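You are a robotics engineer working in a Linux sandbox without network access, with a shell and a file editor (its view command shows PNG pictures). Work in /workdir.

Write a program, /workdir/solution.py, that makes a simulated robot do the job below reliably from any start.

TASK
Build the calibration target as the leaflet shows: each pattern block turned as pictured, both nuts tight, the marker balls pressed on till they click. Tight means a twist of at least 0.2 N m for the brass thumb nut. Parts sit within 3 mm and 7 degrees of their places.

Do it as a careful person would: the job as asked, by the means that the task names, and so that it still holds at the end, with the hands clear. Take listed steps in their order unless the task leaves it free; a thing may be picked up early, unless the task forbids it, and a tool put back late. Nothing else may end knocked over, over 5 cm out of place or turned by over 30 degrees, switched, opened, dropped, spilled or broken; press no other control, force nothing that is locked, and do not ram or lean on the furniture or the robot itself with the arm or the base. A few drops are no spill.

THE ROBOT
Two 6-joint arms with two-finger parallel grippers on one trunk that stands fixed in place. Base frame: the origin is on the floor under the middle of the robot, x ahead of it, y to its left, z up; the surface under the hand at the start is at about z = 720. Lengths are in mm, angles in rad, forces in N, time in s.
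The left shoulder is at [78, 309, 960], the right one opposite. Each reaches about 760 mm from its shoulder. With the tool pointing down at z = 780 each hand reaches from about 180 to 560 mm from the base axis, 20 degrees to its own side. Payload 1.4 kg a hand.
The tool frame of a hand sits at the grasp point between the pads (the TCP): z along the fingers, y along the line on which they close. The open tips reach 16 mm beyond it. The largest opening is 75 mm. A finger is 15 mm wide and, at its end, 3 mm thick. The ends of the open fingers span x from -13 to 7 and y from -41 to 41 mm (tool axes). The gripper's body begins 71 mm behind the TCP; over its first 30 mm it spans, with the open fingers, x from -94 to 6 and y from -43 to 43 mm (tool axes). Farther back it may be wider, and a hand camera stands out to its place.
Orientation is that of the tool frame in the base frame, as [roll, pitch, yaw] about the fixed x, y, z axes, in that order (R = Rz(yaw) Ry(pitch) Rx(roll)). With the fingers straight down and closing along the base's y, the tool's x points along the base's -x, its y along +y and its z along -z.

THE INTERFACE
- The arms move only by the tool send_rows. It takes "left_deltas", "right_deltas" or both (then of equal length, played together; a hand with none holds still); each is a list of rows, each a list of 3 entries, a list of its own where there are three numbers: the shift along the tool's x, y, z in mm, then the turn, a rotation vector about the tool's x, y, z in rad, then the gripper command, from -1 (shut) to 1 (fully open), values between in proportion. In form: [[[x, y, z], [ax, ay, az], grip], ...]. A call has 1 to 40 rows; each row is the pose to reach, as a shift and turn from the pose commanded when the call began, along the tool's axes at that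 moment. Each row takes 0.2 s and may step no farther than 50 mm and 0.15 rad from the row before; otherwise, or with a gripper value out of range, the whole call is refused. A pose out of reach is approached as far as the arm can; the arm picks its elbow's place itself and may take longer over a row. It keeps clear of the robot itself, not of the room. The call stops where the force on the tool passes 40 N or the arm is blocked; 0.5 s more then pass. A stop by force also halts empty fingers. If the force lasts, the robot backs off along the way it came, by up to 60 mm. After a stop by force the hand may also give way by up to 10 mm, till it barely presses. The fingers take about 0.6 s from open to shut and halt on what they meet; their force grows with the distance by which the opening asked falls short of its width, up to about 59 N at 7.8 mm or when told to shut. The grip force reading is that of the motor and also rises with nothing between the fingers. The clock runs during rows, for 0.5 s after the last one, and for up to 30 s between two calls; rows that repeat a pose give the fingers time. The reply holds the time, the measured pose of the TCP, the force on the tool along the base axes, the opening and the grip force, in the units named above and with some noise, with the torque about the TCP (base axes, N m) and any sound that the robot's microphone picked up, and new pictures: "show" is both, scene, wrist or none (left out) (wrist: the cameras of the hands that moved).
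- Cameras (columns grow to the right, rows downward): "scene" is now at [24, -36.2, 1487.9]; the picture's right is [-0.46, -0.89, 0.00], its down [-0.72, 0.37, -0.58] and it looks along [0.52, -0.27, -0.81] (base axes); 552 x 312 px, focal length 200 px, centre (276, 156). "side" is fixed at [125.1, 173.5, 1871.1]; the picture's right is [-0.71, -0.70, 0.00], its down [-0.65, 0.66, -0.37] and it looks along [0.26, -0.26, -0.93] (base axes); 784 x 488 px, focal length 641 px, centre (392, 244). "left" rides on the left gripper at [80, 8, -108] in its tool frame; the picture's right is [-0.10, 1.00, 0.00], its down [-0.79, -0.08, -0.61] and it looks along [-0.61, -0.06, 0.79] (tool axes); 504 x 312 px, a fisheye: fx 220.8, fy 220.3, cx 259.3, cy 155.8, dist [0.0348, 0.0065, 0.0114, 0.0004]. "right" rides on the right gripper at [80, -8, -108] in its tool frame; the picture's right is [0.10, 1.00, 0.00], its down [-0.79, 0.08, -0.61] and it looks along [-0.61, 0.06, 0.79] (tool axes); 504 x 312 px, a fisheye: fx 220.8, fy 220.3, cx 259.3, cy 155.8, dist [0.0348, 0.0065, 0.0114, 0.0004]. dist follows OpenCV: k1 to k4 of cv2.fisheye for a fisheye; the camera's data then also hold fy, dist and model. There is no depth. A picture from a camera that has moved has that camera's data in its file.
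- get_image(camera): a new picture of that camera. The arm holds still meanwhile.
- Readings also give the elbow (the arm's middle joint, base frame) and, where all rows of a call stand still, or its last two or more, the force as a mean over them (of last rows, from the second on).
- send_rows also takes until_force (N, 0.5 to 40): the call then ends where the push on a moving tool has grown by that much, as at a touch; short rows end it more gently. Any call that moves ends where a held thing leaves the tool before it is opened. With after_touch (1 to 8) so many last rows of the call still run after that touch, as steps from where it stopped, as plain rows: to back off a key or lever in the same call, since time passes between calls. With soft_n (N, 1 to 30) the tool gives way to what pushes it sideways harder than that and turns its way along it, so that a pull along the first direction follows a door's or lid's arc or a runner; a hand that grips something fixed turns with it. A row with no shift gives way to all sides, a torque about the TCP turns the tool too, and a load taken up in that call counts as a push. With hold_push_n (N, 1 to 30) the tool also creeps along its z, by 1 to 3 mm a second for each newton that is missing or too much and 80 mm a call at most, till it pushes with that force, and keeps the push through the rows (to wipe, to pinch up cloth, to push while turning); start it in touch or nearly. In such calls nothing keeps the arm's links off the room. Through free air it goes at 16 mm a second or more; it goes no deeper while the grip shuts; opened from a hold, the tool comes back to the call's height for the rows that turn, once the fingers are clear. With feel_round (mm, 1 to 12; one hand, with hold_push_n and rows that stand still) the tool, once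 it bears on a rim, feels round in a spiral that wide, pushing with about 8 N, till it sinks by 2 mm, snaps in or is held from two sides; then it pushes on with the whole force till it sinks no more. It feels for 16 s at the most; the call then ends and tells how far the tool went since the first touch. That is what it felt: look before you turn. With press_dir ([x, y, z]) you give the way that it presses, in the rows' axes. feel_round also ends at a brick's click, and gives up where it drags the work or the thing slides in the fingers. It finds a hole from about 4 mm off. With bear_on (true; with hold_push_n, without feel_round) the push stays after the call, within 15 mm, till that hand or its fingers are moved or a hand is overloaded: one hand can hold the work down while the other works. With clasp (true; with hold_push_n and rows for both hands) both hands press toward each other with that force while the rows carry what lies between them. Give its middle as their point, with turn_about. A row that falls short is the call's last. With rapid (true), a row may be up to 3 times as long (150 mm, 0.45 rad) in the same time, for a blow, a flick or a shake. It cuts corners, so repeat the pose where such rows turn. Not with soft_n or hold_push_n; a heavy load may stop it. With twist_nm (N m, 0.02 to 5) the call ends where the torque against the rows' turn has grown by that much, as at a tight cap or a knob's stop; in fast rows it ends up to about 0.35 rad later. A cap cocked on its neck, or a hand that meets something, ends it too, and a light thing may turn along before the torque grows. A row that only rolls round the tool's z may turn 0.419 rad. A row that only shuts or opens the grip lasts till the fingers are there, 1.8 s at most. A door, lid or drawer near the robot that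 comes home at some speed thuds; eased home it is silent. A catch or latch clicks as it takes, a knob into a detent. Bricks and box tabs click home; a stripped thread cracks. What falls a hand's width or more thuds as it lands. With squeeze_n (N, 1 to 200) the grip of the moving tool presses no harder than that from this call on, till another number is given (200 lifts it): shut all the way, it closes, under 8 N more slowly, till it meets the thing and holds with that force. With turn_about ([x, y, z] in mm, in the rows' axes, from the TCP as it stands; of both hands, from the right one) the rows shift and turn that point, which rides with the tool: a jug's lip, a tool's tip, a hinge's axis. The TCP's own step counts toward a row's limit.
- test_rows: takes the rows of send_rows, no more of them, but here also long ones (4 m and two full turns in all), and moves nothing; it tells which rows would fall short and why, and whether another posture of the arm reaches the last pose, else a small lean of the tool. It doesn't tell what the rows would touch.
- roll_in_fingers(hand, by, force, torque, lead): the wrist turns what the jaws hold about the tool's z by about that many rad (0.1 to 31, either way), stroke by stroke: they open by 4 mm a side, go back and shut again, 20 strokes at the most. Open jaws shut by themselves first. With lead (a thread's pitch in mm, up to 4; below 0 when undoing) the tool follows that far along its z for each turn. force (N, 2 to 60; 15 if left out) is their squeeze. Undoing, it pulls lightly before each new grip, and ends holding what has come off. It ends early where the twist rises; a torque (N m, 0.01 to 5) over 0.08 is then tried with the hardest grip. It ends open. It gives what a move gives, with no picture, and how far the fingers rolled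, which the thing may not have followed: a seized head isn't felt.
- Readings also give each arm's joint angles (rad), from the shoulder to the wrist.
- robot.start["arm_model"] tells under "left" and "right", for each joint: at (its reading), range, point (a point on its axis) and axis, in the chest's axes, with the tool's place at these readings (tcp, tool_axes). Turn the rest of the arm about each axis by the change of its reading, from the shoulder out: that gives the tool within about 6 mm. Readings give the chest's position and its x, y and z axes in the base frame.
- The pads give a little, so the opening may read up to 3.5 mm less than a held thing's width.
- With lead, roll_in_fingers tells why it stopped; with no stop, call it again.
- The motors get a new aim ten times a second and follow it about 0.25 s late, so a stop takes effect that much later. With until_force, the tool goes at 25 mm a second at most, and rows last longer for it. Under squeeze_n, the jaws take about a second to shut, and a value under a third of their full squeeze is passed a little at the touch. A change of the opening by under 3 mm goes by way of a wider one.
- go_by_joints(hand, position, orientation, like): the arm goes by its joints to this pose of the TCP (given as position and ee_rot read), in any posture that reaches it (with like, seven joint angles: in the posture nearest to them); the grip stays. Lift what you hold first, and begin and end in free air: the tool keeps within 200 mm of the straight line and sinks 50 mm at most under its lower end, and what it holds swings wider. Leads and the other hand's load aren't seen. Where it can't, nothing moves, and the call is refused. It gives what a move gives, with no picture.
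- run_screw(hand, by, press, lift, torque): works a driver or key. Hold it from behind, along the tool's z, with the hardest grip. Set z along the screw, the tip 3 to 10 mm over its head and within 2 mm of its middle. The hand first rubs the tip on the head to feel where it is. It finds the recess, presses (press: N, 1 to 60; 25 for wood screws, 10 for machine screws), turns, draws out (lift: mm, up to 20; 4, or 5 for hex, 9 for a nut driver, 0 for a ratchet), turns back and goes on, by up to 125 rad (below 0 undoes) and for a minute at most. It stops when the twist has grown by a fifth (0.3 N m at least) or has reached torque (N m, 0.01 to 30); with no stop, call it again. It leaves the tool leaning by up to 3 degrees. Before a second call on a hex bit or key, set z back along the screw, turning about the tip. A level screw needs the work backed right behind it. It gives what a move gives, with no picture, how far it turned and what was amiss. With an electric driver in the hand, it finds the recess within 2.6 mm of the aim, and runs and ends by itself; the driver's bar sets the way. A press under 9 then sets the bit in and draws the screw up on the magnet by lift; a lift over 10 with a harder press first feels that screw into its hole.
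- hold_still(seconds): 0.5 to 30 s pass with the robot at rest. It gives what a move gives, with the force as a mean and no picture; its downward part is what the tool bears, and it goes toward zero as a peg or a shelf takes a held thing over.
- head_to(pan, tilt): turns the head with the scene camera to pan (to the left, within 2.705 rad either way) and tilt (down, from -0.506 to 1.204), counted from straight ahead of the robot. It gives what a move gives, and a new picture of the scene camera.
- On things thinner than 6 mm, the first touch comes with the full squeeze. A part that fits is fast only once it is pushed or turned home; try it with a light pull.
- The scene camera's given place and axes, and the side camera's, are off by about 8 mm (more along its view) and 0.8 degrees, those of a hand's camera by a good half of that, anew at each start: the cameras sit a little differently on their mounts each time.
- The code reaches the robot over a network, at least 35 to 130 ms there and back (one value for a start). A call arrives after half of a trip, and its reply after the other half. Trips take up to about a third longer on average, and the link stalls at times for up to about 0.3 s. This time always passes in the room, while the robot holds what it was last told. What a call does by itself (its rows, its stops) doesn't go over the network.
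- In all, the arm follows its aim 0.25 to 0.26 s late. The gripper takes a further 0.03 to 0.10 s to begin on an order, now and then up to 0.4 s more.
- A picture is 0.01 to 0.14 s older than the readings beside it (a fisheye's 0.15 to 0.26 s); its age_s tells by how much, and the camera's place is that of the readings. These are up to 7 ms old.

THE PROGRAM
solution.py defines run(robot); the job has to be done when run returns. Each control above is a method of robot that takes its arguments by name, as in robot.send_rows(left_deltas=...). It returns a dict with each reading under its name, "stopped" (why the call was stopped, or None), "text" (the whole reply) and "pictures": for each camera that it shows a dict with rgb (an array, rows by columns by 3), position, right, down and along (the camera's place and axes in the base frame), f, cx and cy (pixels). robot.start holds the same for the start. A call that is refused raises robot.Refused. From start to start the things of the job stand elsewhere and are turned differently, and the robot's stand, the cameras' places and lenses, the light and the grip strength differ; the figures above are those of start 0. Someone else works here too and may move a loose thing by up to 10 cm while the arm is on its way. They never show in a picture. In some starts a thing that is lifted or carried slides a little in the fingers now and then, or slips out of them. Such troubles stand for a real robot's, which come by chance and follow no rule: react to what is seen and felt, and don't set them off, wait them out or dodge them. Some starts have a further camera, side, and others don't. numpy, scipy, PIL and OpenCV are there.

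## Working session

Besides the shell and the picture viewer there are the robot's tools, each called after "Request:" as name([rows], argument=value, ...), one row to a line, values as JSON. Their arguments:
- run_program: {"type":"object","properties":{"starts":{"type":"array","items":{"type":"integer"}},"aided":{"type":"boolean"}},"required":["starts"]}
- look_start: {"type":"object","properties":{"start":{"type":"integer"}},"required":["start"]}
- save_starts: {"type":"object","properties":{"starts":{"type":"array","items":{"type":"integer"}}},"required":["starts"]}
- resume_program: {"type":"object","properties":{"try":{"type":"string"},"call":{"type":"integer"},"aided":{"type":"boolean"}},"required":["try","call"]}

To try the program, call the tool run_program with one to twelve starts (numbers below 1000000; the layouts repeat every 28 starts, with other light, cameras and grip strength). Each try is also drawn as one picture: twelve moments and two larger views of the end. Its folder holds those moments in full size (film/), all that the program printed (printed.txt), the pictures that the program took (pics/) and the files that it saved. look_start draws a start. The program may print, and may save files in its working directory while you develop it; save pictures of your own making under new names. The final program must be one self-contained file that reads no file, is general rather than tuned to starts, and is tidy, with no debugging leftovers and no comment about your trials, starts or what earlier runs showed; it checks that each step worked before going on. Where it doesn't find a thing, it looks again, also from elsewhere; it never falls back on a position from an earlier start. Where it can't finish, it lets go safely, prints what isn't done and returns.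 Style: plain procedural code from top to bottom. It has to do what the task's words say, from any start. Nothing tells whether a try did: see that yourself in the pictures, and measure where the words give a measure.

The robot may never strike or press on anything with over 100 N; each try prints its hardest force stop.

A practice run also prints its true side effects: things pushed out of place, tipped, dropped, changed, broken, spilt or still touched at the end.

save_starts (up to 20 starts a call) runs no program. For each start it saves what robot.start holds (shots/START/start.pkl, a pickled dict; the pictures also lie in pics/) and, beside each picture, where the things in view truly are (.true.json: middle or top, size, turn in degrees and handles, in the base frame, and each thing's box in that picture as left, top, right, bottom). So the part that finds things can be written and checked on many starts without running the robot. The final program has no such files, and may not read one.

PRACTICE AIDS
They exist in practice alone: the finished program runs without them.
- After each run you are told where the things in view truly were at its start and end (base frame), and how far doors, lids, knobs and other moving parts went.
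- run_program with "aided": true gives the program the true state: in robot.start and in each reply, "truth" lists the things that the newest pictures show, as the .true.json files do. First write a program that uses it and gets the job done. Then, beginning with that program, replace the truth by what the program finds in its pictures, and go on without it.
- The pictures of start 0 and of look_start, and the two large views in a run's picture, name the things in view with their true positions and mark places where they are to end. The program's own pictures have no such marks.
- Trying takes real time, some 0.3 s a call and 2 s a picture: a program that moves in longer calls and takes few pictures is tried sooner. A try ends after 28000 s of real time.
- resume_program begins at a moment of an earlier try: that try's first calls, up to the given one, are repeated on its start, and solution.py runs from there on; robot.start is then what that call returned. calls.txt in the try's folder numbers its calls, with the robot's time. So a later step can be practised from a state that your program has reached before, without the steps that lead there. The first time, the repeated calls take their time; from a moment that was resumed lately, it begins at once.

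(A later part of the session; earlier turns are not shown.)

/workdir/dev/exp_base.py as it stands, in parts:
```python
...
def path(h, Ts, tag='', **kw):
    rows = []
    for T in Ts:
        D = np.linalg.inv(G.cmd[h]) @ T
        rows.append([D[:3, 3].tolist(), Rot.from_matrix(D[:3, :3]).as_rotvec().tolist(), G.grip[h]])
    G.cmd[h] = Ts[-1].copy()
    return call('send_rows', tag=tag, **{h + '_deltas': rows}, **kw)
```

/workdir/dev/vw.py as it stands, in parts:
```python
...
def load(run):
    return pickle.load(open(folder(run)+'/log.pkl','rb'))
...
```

```bash
cd /workdir; cat dev/xb.py dev/xs.py dev/x1.py dev/x11.py dev/lib.py dev/mo.py
```

```text
# ---- experiment harness (not part of the final program)
import pickle, time, os, sys
np.set_printoptions(precision=2, suppress=True, linewidth=200)
LOG = []
class Logged:
    def __init__(s, robot):
        s.robot = robot; s.start = robot.start; s.Refused = robot.Refused
        LOG.append(dict(name='start', tag='', kw={}, r=robot.start))
    def __getattr__(s, name):
        def f(**kw):
            r = getattr(s.robot, name)(**kw)
            LOG.append(dict(name=name, tag=getattr(job, 'tag', ''), kw=kw, r=r))
            if r.get('truth'): job.truth = r['truth']
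            extra = [l for l in r['text'].split('\n') if l and not l.startswith(('clock', 'left_', 'right_', 'chest', 'head pan', 'right joints allow', 'left joints allow', 'stops so far'))]
            if extra and name != 'get_image': print('  #%d' % (len(LOG) - 1), ' | '.join(extra)[:400])
            return r
        return f
def checkpoint(name):
    st = {k: v for k, v in vars(job).items() if k != 'robot'}
    st['ncalls'] = getattr(job, 'ncalls', 0) + len(LOG) - 1
    pickle.dump(st, open(f'/workdir/tmp/ck_{name}.pkl', 'wb')); print('CHECKPOINT', name, 'call', st['ncalls'])
def restore(name):
    vars(job).update(pickle.load(open(f'/workdir/tmp/ck_{name}.pkl', 'rb')))
def show(T):
    v = untwist(T); return np.r_[v[:3], np.degrees(v[3:])].round(1)
def overlay(view, name, things=None, sc=2):
    im = cv2.resize(np.clip(view.image[:, :, ::-1] * 1.3, 0, 255).astype('uint8'), None, fx=sc, fy=sc, interpolation=cv2.INTER_CUBIC)
    for t in (job.things if things is None else things):
        e = visible_edges(view, place_of(t), t.shapes, bodies_but(t))
        for u, v in (project(view, apply(inv(view.pose) @ place_of(t), e.P)) + .5) * sc - .5:
            cv2.circle(im, (int(round(u)), int(round(v))), 0, (0, 0, 255), -1)
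    cv2.imwrite(f'o_{name}.png', im)
def from_truth(plate_xy):
    tr = job.robot.start['truth']
    job.plate = new_thing('plate', 'plate', on_table(*plate_xy, 0)); job.errors[SLOT['plate']] = [*plate_xy, 0]; loosen(job.plate, 10, .01)
    b = np.array([t['centre'][:2] for t in tr if t['name'].startswith('black')][0], float)
    r = np.mean([t['centre'][:2] for t in tr if t['name'].startswith('red')], 0)
    a = np.arctan2(*(r - b)[::-1]) - np.pi / 2
    T = on_table(*b, a) @ shift([-RACK_ROW, 2 * RACK_PITCH, 0])
    job.rack = new_thing('rack', 'wood', T); job.errors[SLOT['rack']] = [*T[:2, 3], a]; loosen(job.rack, 1, .005)
    for k, c in enumerate(RACK_ORDER):
        new_thing('post', c, T @ shift([RACK_ROW, (k - 2) * RACK_PITCH, RACK_TOP]), job.rack)
        new_thing('ball', 'pearl', T @ shift([-RACK_ROW, (k - 2) * RACK_PITCH, RACK_TOP]), job.rack)
    for t in tr:
        c = t['name'].split()[0]; T = on_table(*t['centre'][:2], np.radians(t['yaw'] + 90))
        if 'block' in t['name']: new_thing('block', c, T)
        if c == 'striped': new_thing('bar', 'white', T)
        if c == 'round': new_thing('level', 'lime', T)
        if c == 'brass': new_thing('nut', 'brass', T)
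def get(kind, colour=None, n=0):
    return [t for t in job.things if t.kind == kind and colour in (None, t.colour)][n]
def run(robot):
    set_up(Logged(robot))
    try:
        main()
    finally:
        pickle.dump(LOG, open('log.pkl', 'wb'))
def tr(name):
    return [(t['centre'], t['yaw'], t.get('tilt')) for t in job.truth if name in t['name']]
def force(arm):
    return np.array(job.reply.get(arm.name + '_mean force') or job.reply[arm.name + '_wrist_force'])
def pick(arm, thing, turn, tilt, height, opening, squeeze=25, tag='', dx=0):
    job.tag = 'pick' + tag
    arm.opening = opening
    def goal(up):
        T = place_of(thing); p = T[:3, 3]
        heading = turn + (yaw_of(T) if thing.kind in ('bar', 'block') else bearing(arm.name, p))
        return tool_pose(p + Z * (height + up), heading, tilt) @ shift([dx, 0, -10])
    print('room', room_to_move(joints_for(arm, goal(0))), room_to_move(joints_for(arm, goal(90))))
    swing(arm, goal(90))
    v = look(arm); f = see_part([v], thing, STANDING, (14, 8, 5, 3, 2)); print(' far', round(f.share, 2), f.count, show(f.pose))
    for up in (25, 0):
        glide(arm, goal(up), 8 if up else 4)
        v = look(arm); f = see_part([v], thing, STANDING); print(' near', round(f.share, 2), f.count, show(f.pose), 'err', show(inv(goal(up)) @ arm.local))
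    overlay(v, 'pick' + tag + '0')
    set_fingers(arm, 0, squeeze_n=squeeze)
    v = look(arm); f = see_part([v], thing, STANDING); print(' shut', arm.gap, round(f.share, 2), f.count, show(f.pose))
    put(thing, place_of(thing), arm); a = thing.local.copy()
    glide(arm, shift(Z * (130 if thing.kind in ('post', 'ball') else 70)) @ arm.local)
    v = look(arm); f = see_part([v], thing, HELD); print(' held', arm.gap, round(f.share, 2), f.count, show(inv(a) @ thing.local))
    overlay(v, 'pick' + tag + '1')
def observe(arm, thing, seat, tag='', learn=False, pic=False):
    job.tag = tag
    v = look(arm); loosen(job.plate, .5, .003); g = see_landmark(v, job.plate, learn); a = thing.local.copy()
    f = see_part([v], thing, HELD)
    e = show(inv(place_of(job.plate) @ seat) @ place_of(thing))
    print(f' {tag} #{len(LOG)-1} pl {g.share:.2f}/{g.count}', show(g.pose)[[0, 1, 2, 5]], f'part {f.share:.2f}/{f.count} err', e, 'F', force(arm).round(1), arm.gap)
    if pic: overlay(v, tag)
    return e
def hand_for(thing, seat):
    return place_of(job.plate) @ seat @ inv(thing.local)
def jac(arm, q, point):
    T = true_pose(arm.name, q, job.errors); A = shift(point); B = inv(T) @ A
    return slopes(lambda x: untwist(inv(A) @ true_pose(arm.name, x, job.errors) @ B), q)
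def pushed(arm, T, point, wrench):
    q = joints_for(arm, T); tau = jac(arm, q, point).T @ np.array(wrench, float)
    return q + tau / JOINT_STIFFNESS
def see_plate(arm, tag='', thing=None, learn=True):
    thing = thing or job.plate; job.tag = tag
    v = look(arm); g = see_landmark(v, thing, learn)
    print(f' {tag} #{len(LOG)-1} {thing.kind} {g.share:.2f}/{g.count}', show(g.pose), 'F', force(arm).round(1), arm.gap)
    return v
def drag(arm, thing, grip, goals, pull=10, opening=32):
    arm.opening = opening
    for up, st in ((70, 0), (25, 6), (0, 3)):
        T = shift(Z * up) @ place_of(thing) @ grip
        glide(arm, T, st) if st else swing(arm, T)
        v = see_plate(arm, 'app', thing, up > 0); print('   rel', (inv(place_of(thing)) @ arm.local)[:3, 3] - grip[:3, 3])
    set_fingers(arm, 0, squeeze_n=200); see_plate(arm, 'grip', thing, False)
    for goal in goals:
        A = place_of(thing); rel = inv(A) @ arm.local; d = goal[:3, 3] - A[:3, 3]; d[2] = 0
        F = d / norm(d) * pull; n = int(max(norm(d), 150 * abs(yaw_of(inv(A) @ goal))) / 5) + 1
        Ts = [A @ rel] * 4 + [between(A, goal, (k + 1) / n) @ rel for k in range(n)] + [goal @ rel] * 7
        sh = [.25, .5, .75, 1] + [1] * (n + 3) + [.75, .5, .25, 0]
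        send(arm, [pushed(arm, T, T[:3, 3], np.r_[F * s, 0, 0, 0]) for T, s in zip(Ts, sh)][:-4])
        print('   pulled', show(arm.local @ inv(rel)), force(arm), ((backward(arm.name, arm.command) - arm.joints) * 1e3).round(), (jac(arm, arm.joints, arm.local[:3, 3]).T @ -np.r_[force(arm), np.array(job.reply[arm.name + '_torque']) * 1e3]).round())
        send(arm, [pushed(arm, T, T[:3, 3], np.r_[F * s, 0, 0, 0]) for T, s in zip(Ts, sh)][-4:])
        P = arm.local @ inv(rel); job.errors[SLOT[thing.kind]] = [*P[:2, 3], yaw_of(P)]; loosen(thing, 8, .08)
        e, D = job.errors.copy(), job.doubt.copy()
        see_plate(arm, 'dragged', thing, False); P = place_of(thing); job.errors[SLOT[thing.kind]] = [*P[:2, 3], yaw_of(P)]
    send(arm, [arm.joints]); set_fingers(arm, opening)
    glide(arm, shift(Z * 70) @ arm.local); see_plate(arm, 'after', thing)
def nudge(arm, T, step=2., rest=3, gain=1., **kw):
    """move the command by the change from the present pose to T"""
    q0 = backward(arm.name, arm.command); dq = (joints_for(arm, T) - arm.joints) * gain
    n = int(norm(T[:3, 3] - arm.local[:3, 3]) / step) + 1
    return send(arm, [q0 + dq * (k + 1) / n for k in range(n)] + [q0 + dq] * rest, **kw)
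def err(arm, thing, seat):
    v = look(arm); loosen(job.plate, .3, .002); see_landmark(v, job.plate, False); see_part([v], thing, HELD); job.view = v
    return show(inv(place_of(job.plate) @ seat) @ place_of(thing))
def capture(arm, thing, seat, rim, offs, deep=10):
    for dx, dy in offs:
        off = shift([dx, dy, 0])
        glide(arm, shift(Z * 14) @ arm.local, 6, rest=0)
        glide(arm, hand_for(thing, seat @ off @ shift(Z * (rim + 35))), 8, rest=0)
        glide(arm, hand_for(thing, seat @ off @ shift(Z * (rim + 14))), 4)
        e0 = err(arm, thing, seat)
        nudge(arm, hand_for(thing, seat @ off @ shift(Z * (rim + 8))))
        e1 = err(arm, thing, seat)
        nudge(arm, hand_for(thing, seat @ off @ shift(Z * (rim + 2.5))))
        e2 = err(arm, thing, seat)
        nudge(arm, shift(Z * (rim - e2[2] - deep)) @ arm.local)
        e3 = err(arm, thing, seat)
        print((dx, dy), e0[:3], e1[:3], e2[:3], '->', e3, force(arm).round(), 'IN' if e3[2] < rim - 3 else '--', len(LOG) - 1)

def pick_rack(arm, thing, tilt, height, opening, squeeze=200, tag=''):
    job.tag = 'pick' + tag; arm.opening = opening
    def goal(up):
        p = place_of(thing)[:3, 3]
        return tool_pose(p + Z * (height + up), bearing(arm.name, p), tilt) @ shift([0, 0, -8])
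    swing(arm, goal(110)); loosen(job.rack, 3, .02); see_plate(arm, 'far', job.rack)
    for up in (25, 0):
        glide(arm, goal(up), 8 if up else 4); v = see_plate(arm, 'near', job.rack, False)
        f = fit_body([v], place_of(thing), thing.shapes, bodies_but(thing), np.diag([2, 2, .2, .005, .005, .01]) ** 2); print('   own fit', f.share, f.count, f.swell, show(inv(place_of(thing)) @ f.pose), show(inv(goal(up)) @ arm.local))
    overlay(v, 'pick' + tag + '0')
    set_fingers(arm, 0, squeeze_n=squeeze); v = see_plate(arm, 'shut', job.rack, False)
    put(thing, place_of(thing), arm); thing.local[1, 3] = 0; thing.held = thing.local.copy()
    glide(arm, shift(Z * 130) @ arm.local)
    v = look(arm); f = see_part([v], thing, HELD); print(' held', arm.gap, round(f.share, 2), f.count, f.swell, show(inv(thing.held) @ thing.local))
    overlay(v, 'pick' + tag + '1')
def err2(arm, thing, target, seat, watcher, TS=np.diag([.5, .5, .5, .02, .02, .01]) ** 2):
    v = look(arm); loosen(job.plate, .3, .002); g = see_landmark(v, job.plate, False); P = place_of(job.plate)
    w = look(watcher); g2 = see_landmark(w, job.plate, False); w.pose = P @ inv(g2.pose) @ w.pose; put(job.plate, P)
    if target is not job.plate:
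        target.local = target.seat.copy(); see_part([v, w], target, TS)
    thing.local = thing.held.copy(); f = see_part([v], thing, HELD); e1 = show(inv(place_of(target) @ seat) @ place_of(thing))
    thing.local = thing.held.copy(); f = see_part([v, w], thing, HELD); job.view, job.view2 = v, w
    e = show(inv(place_of(target) @ seat) @ place_of(thing)); job.mono = e1 - e
    if min(g.share, g2.share, f.share) < .6: print('   weak', g.share, g2.share, f.share)
    return e
def insert(arm, thing, seat, rim, deep, ok, tries=4):
    for k in range(tries):
        glide(arm, shift(Z * 14) @ arm.local, 6, rest=0)
        glide(arm, hand_for(thing, seat @ shift(Z * (rim + 35))), 8, rest=0)
        glide(arm, hand_for(thing, seat @ shift(Z * (rim + 14))), 4)
        e0 = err(arm, thing, seat)
        nudge(arm, hand_for(thing, seat @ shift(Z * (rim + 8)))); e1 = err(arm, thing, seat)
        nudge(arm, hand_for(thing, seat @ shift(Z * (rim + 3)))); e2 = err(arm, thing, seat)
        nudge(arm, hand_for(thing, seat @ shift(Z * (rim - deep)))); e3 = err(arm, thing, seat)
        print(e0[:3], e1[:3], e2[:3], '->', e3, force(arm).round(), len(LOG) - 1)
        if e3[2] < rim - ok: return True
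def survey():
    for h, arm in job.arms.items():
        views = [look(arm)]
        f = calibrate_mount(arm, views); print(h, 'mount', f.share, f.count, show(f.pose))
        P = place_of(job.plate)[:3, 3] if h == 'right' else (place_of(job.plate)[:3, 3] * .6 + place_of(job.rack)[:3, 3] * .4)
        a = bearing(h, P); home = arm.local.copy()
        for r, z, da, yaw, tilt in [(430, 930, 0, 0, .7), (520, 900, 0, 0, .65), (540, 890, -.1, .8, .5), (540, 890, .1, -.8, .5), (460, 880, 0, 0, .25), (330, 860, 0, 0, .6)]:
            p = shoulder(h) + rz(a + da) @ [r, 0, z - 960]
            T = tool_pose(p, a + yaw, tilt)
            if room_to_move(joints_for(arm, T)) < .02: print('unreachable', r, z); continue
            swing(arm, T, rest=4)
            e = show(inv(T) @ arm.local)
            v = look(arm); views.append(v); t0 = time.process_time()
            for t in (job.plate, job.rack):
                f = see_landmark(v, t); print(h, t.kind, round(f.share, 2), f.count, round(f.surprise, 1), show(f.pose), e, round(time.process_time() - t0, 2))
            overlay(v, f'{h}{len(views)}')
        swing(arm, home)
        print(job.errors[SLOT[h]][:9] * 1000, job.errors[SLOT[h]][9:] * [1, 1, 1, 1e3, 1e3, 1e3])
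def main():
    from_truth((541, -100))
    survey()
    checkpoint('a')
def main():
    restore('k'); arm = job.arms['right']; nut = get('nut'); seat = job.seat
    put(nut, place_of(nut), job.plate); set_fingers(arm, 42)
    c = apply(place_of(job.plate), [*STUDS[1], 0]); a0 = bearing('right', c)
    G = lambda a, h: tool_pose(c + Z * h, a0 + a, 0) @ shift([1.5, 0, -17])
    a = wrap(yaw_of(arm.local @ pose(DOWN)) - a0); sq = 15; n = 0
    for k in range(16):
        follow(arm, [joints_for(arm, G(b, 46)) for b in np.linspace(a, 1.6, 26)] + [joints_for(arm, G(1.6, h)) for h in (44, 41, 38, 36, 35)])
        e = show(inv(G(1.6, 35)) @ arm.local)[:3]
        set_fingers(arm, 0, squeeze_n=sq); g = arm.gap; a = -1.6
        follow(arm, [joints_for(arm, G(b, 33)) for b in np.linspace(1.6, a, 32)])
        r = job.reply; lag = (backward('right', arm.command) - arm.joints)[5] * 1e3; e2 = show(inv(G(a, 33)) @ arm.local)[:3]; F = force(arm)
        set_fingers(arm, 42); put(nut, place_of(nut), job.plate)
        print(r['clock'], sq, e, g, r['right_finger_gap'], e2, F.round(), 'Tz', r['right_torque'][2], 'lag', round(lag), err(arm, nut, seat)[:3], tr('nut')[0], show(place_of(job.plate))[[0, 1, 5]])
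        c = apply(place_of(job.plate), [*STUDS[1], 0])
        if abs(lag) > 18: n += 1; sq = [15, 15, 25, 40, 200, 200][n]
        if n == 5: break
import glob,sys,pickle
for f in sorted(glob.glob('/workdir/src/*.py')): exec(open(f).read())
sys.path.insert(0,'/workdir/dev')
from vw import load,mont,pics,folder
from plot import plot
np.set_printoptions(precision=2,suppress=True,linewidth=200)
def reading(r,h): return pose(Rotation.from_euler('xyz', r[h + '_ee_rot']).as_matrix(), r[h + '_position'])
def track(runs,h):
    L=load(runs[0])
    for r in runs[1:]: L=L+load(r)[1:]
    C=reading(L[0]['r'],h); out=[]
    for e in L[1:]:
        rows=e['kw'].get(h+'_deltas')
        if rows:
            Q=[backward(h,C@twist(r[0]+r[1])) for r in rows]; C=C@twist(rows[-1][0]+rows[-1][1])
            out.append((e['tag'],np.array(Q),backward(h,reading(e['r'],h)),e['r']))
    return out
def restore(name):
    vars(job).update(pickle.load(open(f'/workdir/tmp/ck_{name}.pkl', 'rb')))
def views_of(run):
    L=load(run)
    for i,e in enumerate(L):
        if 'left_position' in e['r']: take_readings(e['r'])
        if e['name']=='get_image' and e['kw']['camera'] in SIDE:
            arm=job.arms[e['kw']['camera']]; v=make_view(e['r']['pictures'][arm.name]); v.arm,v.joints,v.pose=arm,arm.joints,arm.local@arm.mount; v.i=i; v.tag=e['tag']
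            yield v
def upright(v,T,w=16,z0=-4,z1=44,k=6):
    """picture mapped on the vertical plane through T's origin that faces the camera"""
    eye=(inv(T)@v.pose)[:3,3]; u=np.cross(Z,eye); u/=norm(u)
    a,b=np.meshgrid(np.arange(-w,w,1/k)+.5/k,np.arange(z1,z0,-1/k)-.5/k)
    im=sample(v.image,project(v,apply(inv(v.pose)@T,a[...,None]*u+b[...,None]*Z)))
    im=np.clip(im[:,:,::-1]*1.3,0,255).astype('uint8').copy()
    for z in range(0,z1,5): y=int((z1-z)*k); cv2.line(im,(0,y),(int(w*k*(.7 if z%10==0 else .5)),y),(0,0,255))
    for z in range(0,z1,2): im[int((z1-z)*k),w*k]=(0,0,255)
    cv2.putText(im,f'{v.i} d{norm(eye):.0f} e{np.degrees(np.arcsin(eye[2]/norm(eye))):.0f} a{np.degrees(np.arctan2(eye[1],eye[0])):.0f}',(2,12),0,.4,(0,255,255)); return im
import sys,cv2; sys.path.insert(0,'/workdir/dev')
from vw import *
# mo.py RUN scale cols [x0,y0,x1,y1] names...
f=folder(sys.argv[1]); sc=float(sys.argv[2]); cols=int(sys.argv[3]); a=sys.argv[4:]; crop=None
if ',' in a[0]: crop=[int(x) for x in a.pop(0).split(',')]
ims=[]; L=None
for n in a:
    if n.isdigit():
        L=L or load(sys.argv[1]); im=list(L[int(n)]['r']['pictures'].values())[0]['rgb'][:,:,::-1]; im=(255*(im/255.)**.7).astype('uint8'); k=1
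    else: im=cv2.imread(f'{f}/o_{n}.png'); k=2
    if crop: im=im[crop[1]*k:crop[3]*k,crop[0]*k:crop[2]*k]
    im=cv2.resize(im,None,fx=sc/k,fy=sc/k,interpolation=cv2.INTER_CUBIC if sc>k else cv2.INTER_AREA)
    cv2.putText(im,n,(5,16),0,0.5,(0,255,255),1); ims.append(im)
cv2.imwrite('/workdir/tmp/v.png',mont(ims,cols))
```

View /workdir/start0/pics/000_side.png

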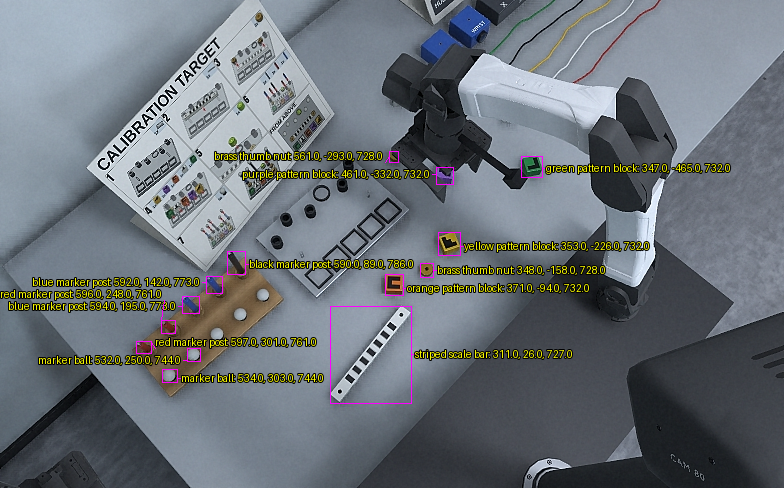

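View /workdir/start0/pics/000_scene.png

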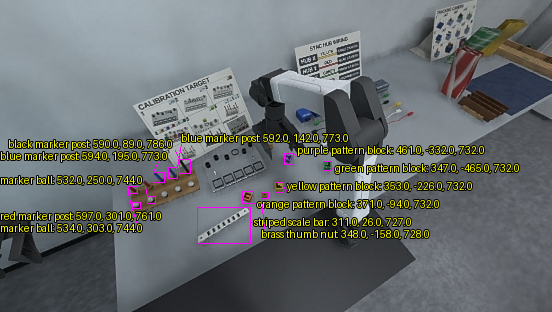

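```bash
cd /workdir; cat dev/lay.py dev/vw.py dev/t4.py; ls shots/0 shots/0/pics; python3 -c "
import json
d=json.load(open('shots/0/pics/000_side.true.json')) if __import__('os').path.exists('shots/0/pics/000_side.true.json') else None
print(json.dumps(d)[:3000])"; python3 dev/lay.py; ls tmp
```

```text
exec(open('dev/lib.py').read())
out=pickle.load(open('tmp/layouts.pkl','rb')); ims=[]
k=.26
f=lambda P:np.stack([(560-P[...,1])*k,(830-P[...,0])*k],-1).round().astype(np.int32)
def rect(im,T,a,b,c,th=1): cv2.polylines(im,[f(apply(T,[[a/2,b/2,0],[-a/2,b/2,0],[-a/2,-b/2,0],[a/2,-b/2,0]]))],True,c,th)
for s,(P,K,tr) in out.items():
    im=np.full((int(660*k),int(1120*k),3),255,'uint8'); im[0]=im[:,0]=0
    for h in SIDE:
        for r in(460,660): cv2.circle(im,tuple(f(shoulder(h))),int(r*k),(215,215,215))
    rect(im,P,170,250,(0,0,0)); rect(im,K,114,260,(40,100,160))
    for t in tr:
        T=on_table(*t['centre'][:2],np.radians(t['yaw'])); c=t['name'].split()[0]
        if 'block' in t['name']: rect(im,T,32,32,COLOURS[c][::-1],2)
        elif c=='striped': rect(im,T,204,22,(200,0,0))
        elif c in('round','brass'): cv2.circle(im,tuple(f(T[:3,3])),3,(0,220,0) if c=='round' else (0,0,220),-1)
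    cv2.putText(im,str(s),(4,14),0,.45,(0,0,0)); ims.append(im)
cv2.imwrite('tmp/v.png',mont(ims,5))
import pickle,cv2,numpy as np,sys,glob
def mont(ims,cols):
    h=max(i.shape[0] for i in ims);w=max(i.shape[1] for i in ims)
    rows=(len(ims)+cols-1)//cols
    M=np.zeros((h*rows,w*cols,3),np.uint8)
    for n,i in enumerate(ims):
        M[n//cols*h:n//cols*h+i.shape[0],n%cols*w:n%cols*w+i.shape[1]]=i
    return M
def load(run):
    return pickle.load(open(folder(run)+'/log.pkl','rb'))
def folder(run):
    a=str(run).split('_')
    return glob.glob(f'/workdir/runs/{int(a[0]):03d}_'+(f'*start{a[1]}' if len(a)>1 else '*'))[0]
def pics(L):
    return [(i,c,p) for i,e in enumerate(L) for c,p in (e['r'].get('pictures') or {}).items()]
if __name__=='__main__':
    L=load(sys.argv[1]); sc=float(sys.argv[2]); cols=int(sys.argv[3]); sel=[int(a) for a in sys.argv[4:]]
    ims=[]
    for i,c,p in pics(L):
        if (sel and i not in sel) or (not sel and i==0): continue
        im=cv2.resize(p['rgb'][:,:,::-1],None,fx=sc,fy=sc,interpolation=cv2.INTER_CUBIC if sc>1 else cv2.INTER_AREA)
        im=(255*(im/255.)**.7).astype('uint8')
        cv2.putText(im,f"{i} {L[i]['tag']}",(5,16),0,0.5,(0,255,255),1); ims.append(im)
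    cv2.imwrite('/workdir/tmp/v.png',mont(ims,cols))
exec(open('dev/lib.py').read())
import json,time
out={}
for s in range(28):
    r=pickle.load(open(f'shots/{s}/start.pkl','rb')); tr={}
    for f in glob.glob(f'shots/{s}/pics/*.true.json'):
        d=json.load(open(f))
        for t in (d if isinstance(d,list) else d.get('things')): tr[(t['name'],tuple(t['centre']))]=t
    vs=[make_view(p) for c,p in r['pictures'].items() if c in('scene','side')]
    for v in vs: v.unhidden=v.free
    sh=plate_shapes(); c=candidates(vs,sh,np.radians([-10,-5,0,5,10]),(400,800,-300,300))
    b=np.array([t['centre'][:2] for t in tr.values() if t['name'].startswith('black marker')][0],float)
    rr=np.mean([t['centre'][:2] for t in tr.values() if t['name'].startswith('red marker')],0); a=np.arctan2(*(rr-b)[::-1])-np.pi/2
    K=on_table(*b,a)@shift([-RACK_ROW,2*RACK_PITCH,0])
    print(s,round(c[0][0],2),len(c),c[0][1][:2,3],round(np.degrees(yaw_of(c[0][1]))),'rack',K[:2,3].round(),round(np.degrees(a)),len(tr))
    out[s]=(c[0][1],K,list(tr.values()))
pickle.dump(out,open('tmp/layouts.pkl','wb'))
shots/0:
pics
start.pkl

shots/0/pics:
000_left.json
000_left.png
000_left.true.json
000_right.json
000_right.png
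000_right.true.json
000_scene.json
000_scene.png
000_scene.true.json
000_side.json
000_side.png
000_side.true.json
{"time_s": 0.0, "things": [{"name": "green pattern block", "centre": [347.0, -465.0, 732.0], "size": [32.0, 32.0, 24.0], "yaw": 56.0, "tilt": 0, "foot_top_z": [720.0, 744.0], "box": [521, 156, 542, 177]}, {"name": "white pattern block", "centre": [650.0, -399.0, 732.0], "size": [32.0, 32.0, 24.0], "yaw": 141.0, "tilt": 0, "foot_top_z": [720.0, 744.0]}, {"name": "orange pattern block", "centre": [371.0, -94.0, 732.0], "size": [32.0, 32.0, 24.0], "yaw": -137.0, "tilt": 0, "foot_top_z": [720.0, 744.0], "box": [385, 274, 403, 295]}, {"name": "purple pattern block", "centre": [461.0, -332.0, 732.0], "size": [32.0, 32.0, 24.0], "yaw": -144.0, "tilt": 0, "foot_top_z": [720.0, 744.0], "box": [436, 167, 453, 184]}, {"name": "yellow pattern block", "centre": [353.0, -226.0, 732.0], "size": [32.0, 32.0, 24.0], "yaw": 154.0, "tilt": 0, "foot_top_z": [720.0, 744.0], "box": [438, 232, 460, 255]}, {"name": "striped scale bar", "centre": [311.0, 26.0, 727.0], "size": [204.0, 22.0, 14.0], "yaw": 96.0, "tilt": 0, "foot_top_z": [720.0, 734.0], "box": [330, 306, 411, 403]}, {"name": "round bubble level", "centre": [518.0, -382.0, 729.0], "size": [26.0, 26.0, 18.0], "yaw": 163.0, "tilt": 0, "foot_top_z": [720.0, 738.0]}, {"name": "blue marker post", "centre": [594.0, 195.0, 773.0], "size": [12.0, 12.0, 87.0], "yaw": -2.0, "tilt": 0, "foot_top_z": [730.0, 817.0], "box": [182, 296, 199, 313]}, {"name": "red marker post", "centre": [597.0, 301.0, 761.0], "size": [12.0, 12.0, 62.0], "yaw": -2.0, "tilt": 0, "foot_top_z": [730.0, 792.0], "box": [136, 341, 151, 353]}, {"name": "black marker post", "centre": [590.0, 89.0, 786.0], "size": [12.0, 12.0, 112.0], "yaw": -2.0, "tilt": 0, "foot_top_z":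 [730.0, 842.0], "box": [227, 251, 245, 274]}, {"name": "red marker post", "centre": [596.0, 248.0, 761.0], "size": [12.0, 12.0, 62.0], "yaw": -2.0, "tilt": 0, "foot_top_z": [730.0, 792.0], "box": [161, 320, 175, 333]}, {"name": "blue marker post", "centre": [592.0, 142.0, 773.0], "size": [12.0, 12.0, 87.0], "yaw": -2.0, "tilt": 0, "foot_top_z": [730.0, 817.0], "box": [206, 276, 222, 293]}, {"name": "brass thumb nut", "centre": [348.0, -158.0, 728.0], "size": [25.0, 25.0, 15.0], "yaw": -36.0, "tilt": 0, "foot_top_z": [720.0, 735.0], "box": [420, 263, 433, 277]}, {"name": "brass thumb nut", "centre": [561.0, -293.0, 728.0], "size": [25.0, 25.0, 15.0], "yaw": -4.0, "tilt": 0, "foot_top_z": [720.0, 735.0], "box": [389, 151, 398, 162]}, {"name": "marker ball", "centre": [534.0, 303.0, 744.0], "size": [21.0, 21.0, 29.0], "yaw": -2.0, "tilt": 0, "foot_top_z": [730.0, 759.0], "box": [162, 369, 177, 382]}, {"name": "marker ball", "centre": [532.0, 250.0, 744.0], "size": [21.0, 21.0, 29.0], "yaw": -2.0, "tilt": 0, "foot_top_z": [730.0, 759.0], "box": [187, 348, 200, 361]}]}
A.npy
a.py
b.py
ba.pkl
ck_a.pkl
ck_b.pkl
ck_c.pkl
ck_d.pkl
ck_e.pkl
ck_f.pkl
ck_g.pkl
ck_h.pkl
ck_i.pkl
ck_j.pkl
ck_k.pkl
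ck_l.pkl
layouts.pkl
leaf.png
leafs.png
mont.py
mount0.pkl
scenes0.png
scenes1.png
scenes2.png
sides0.png
sides1.png
v.png
```

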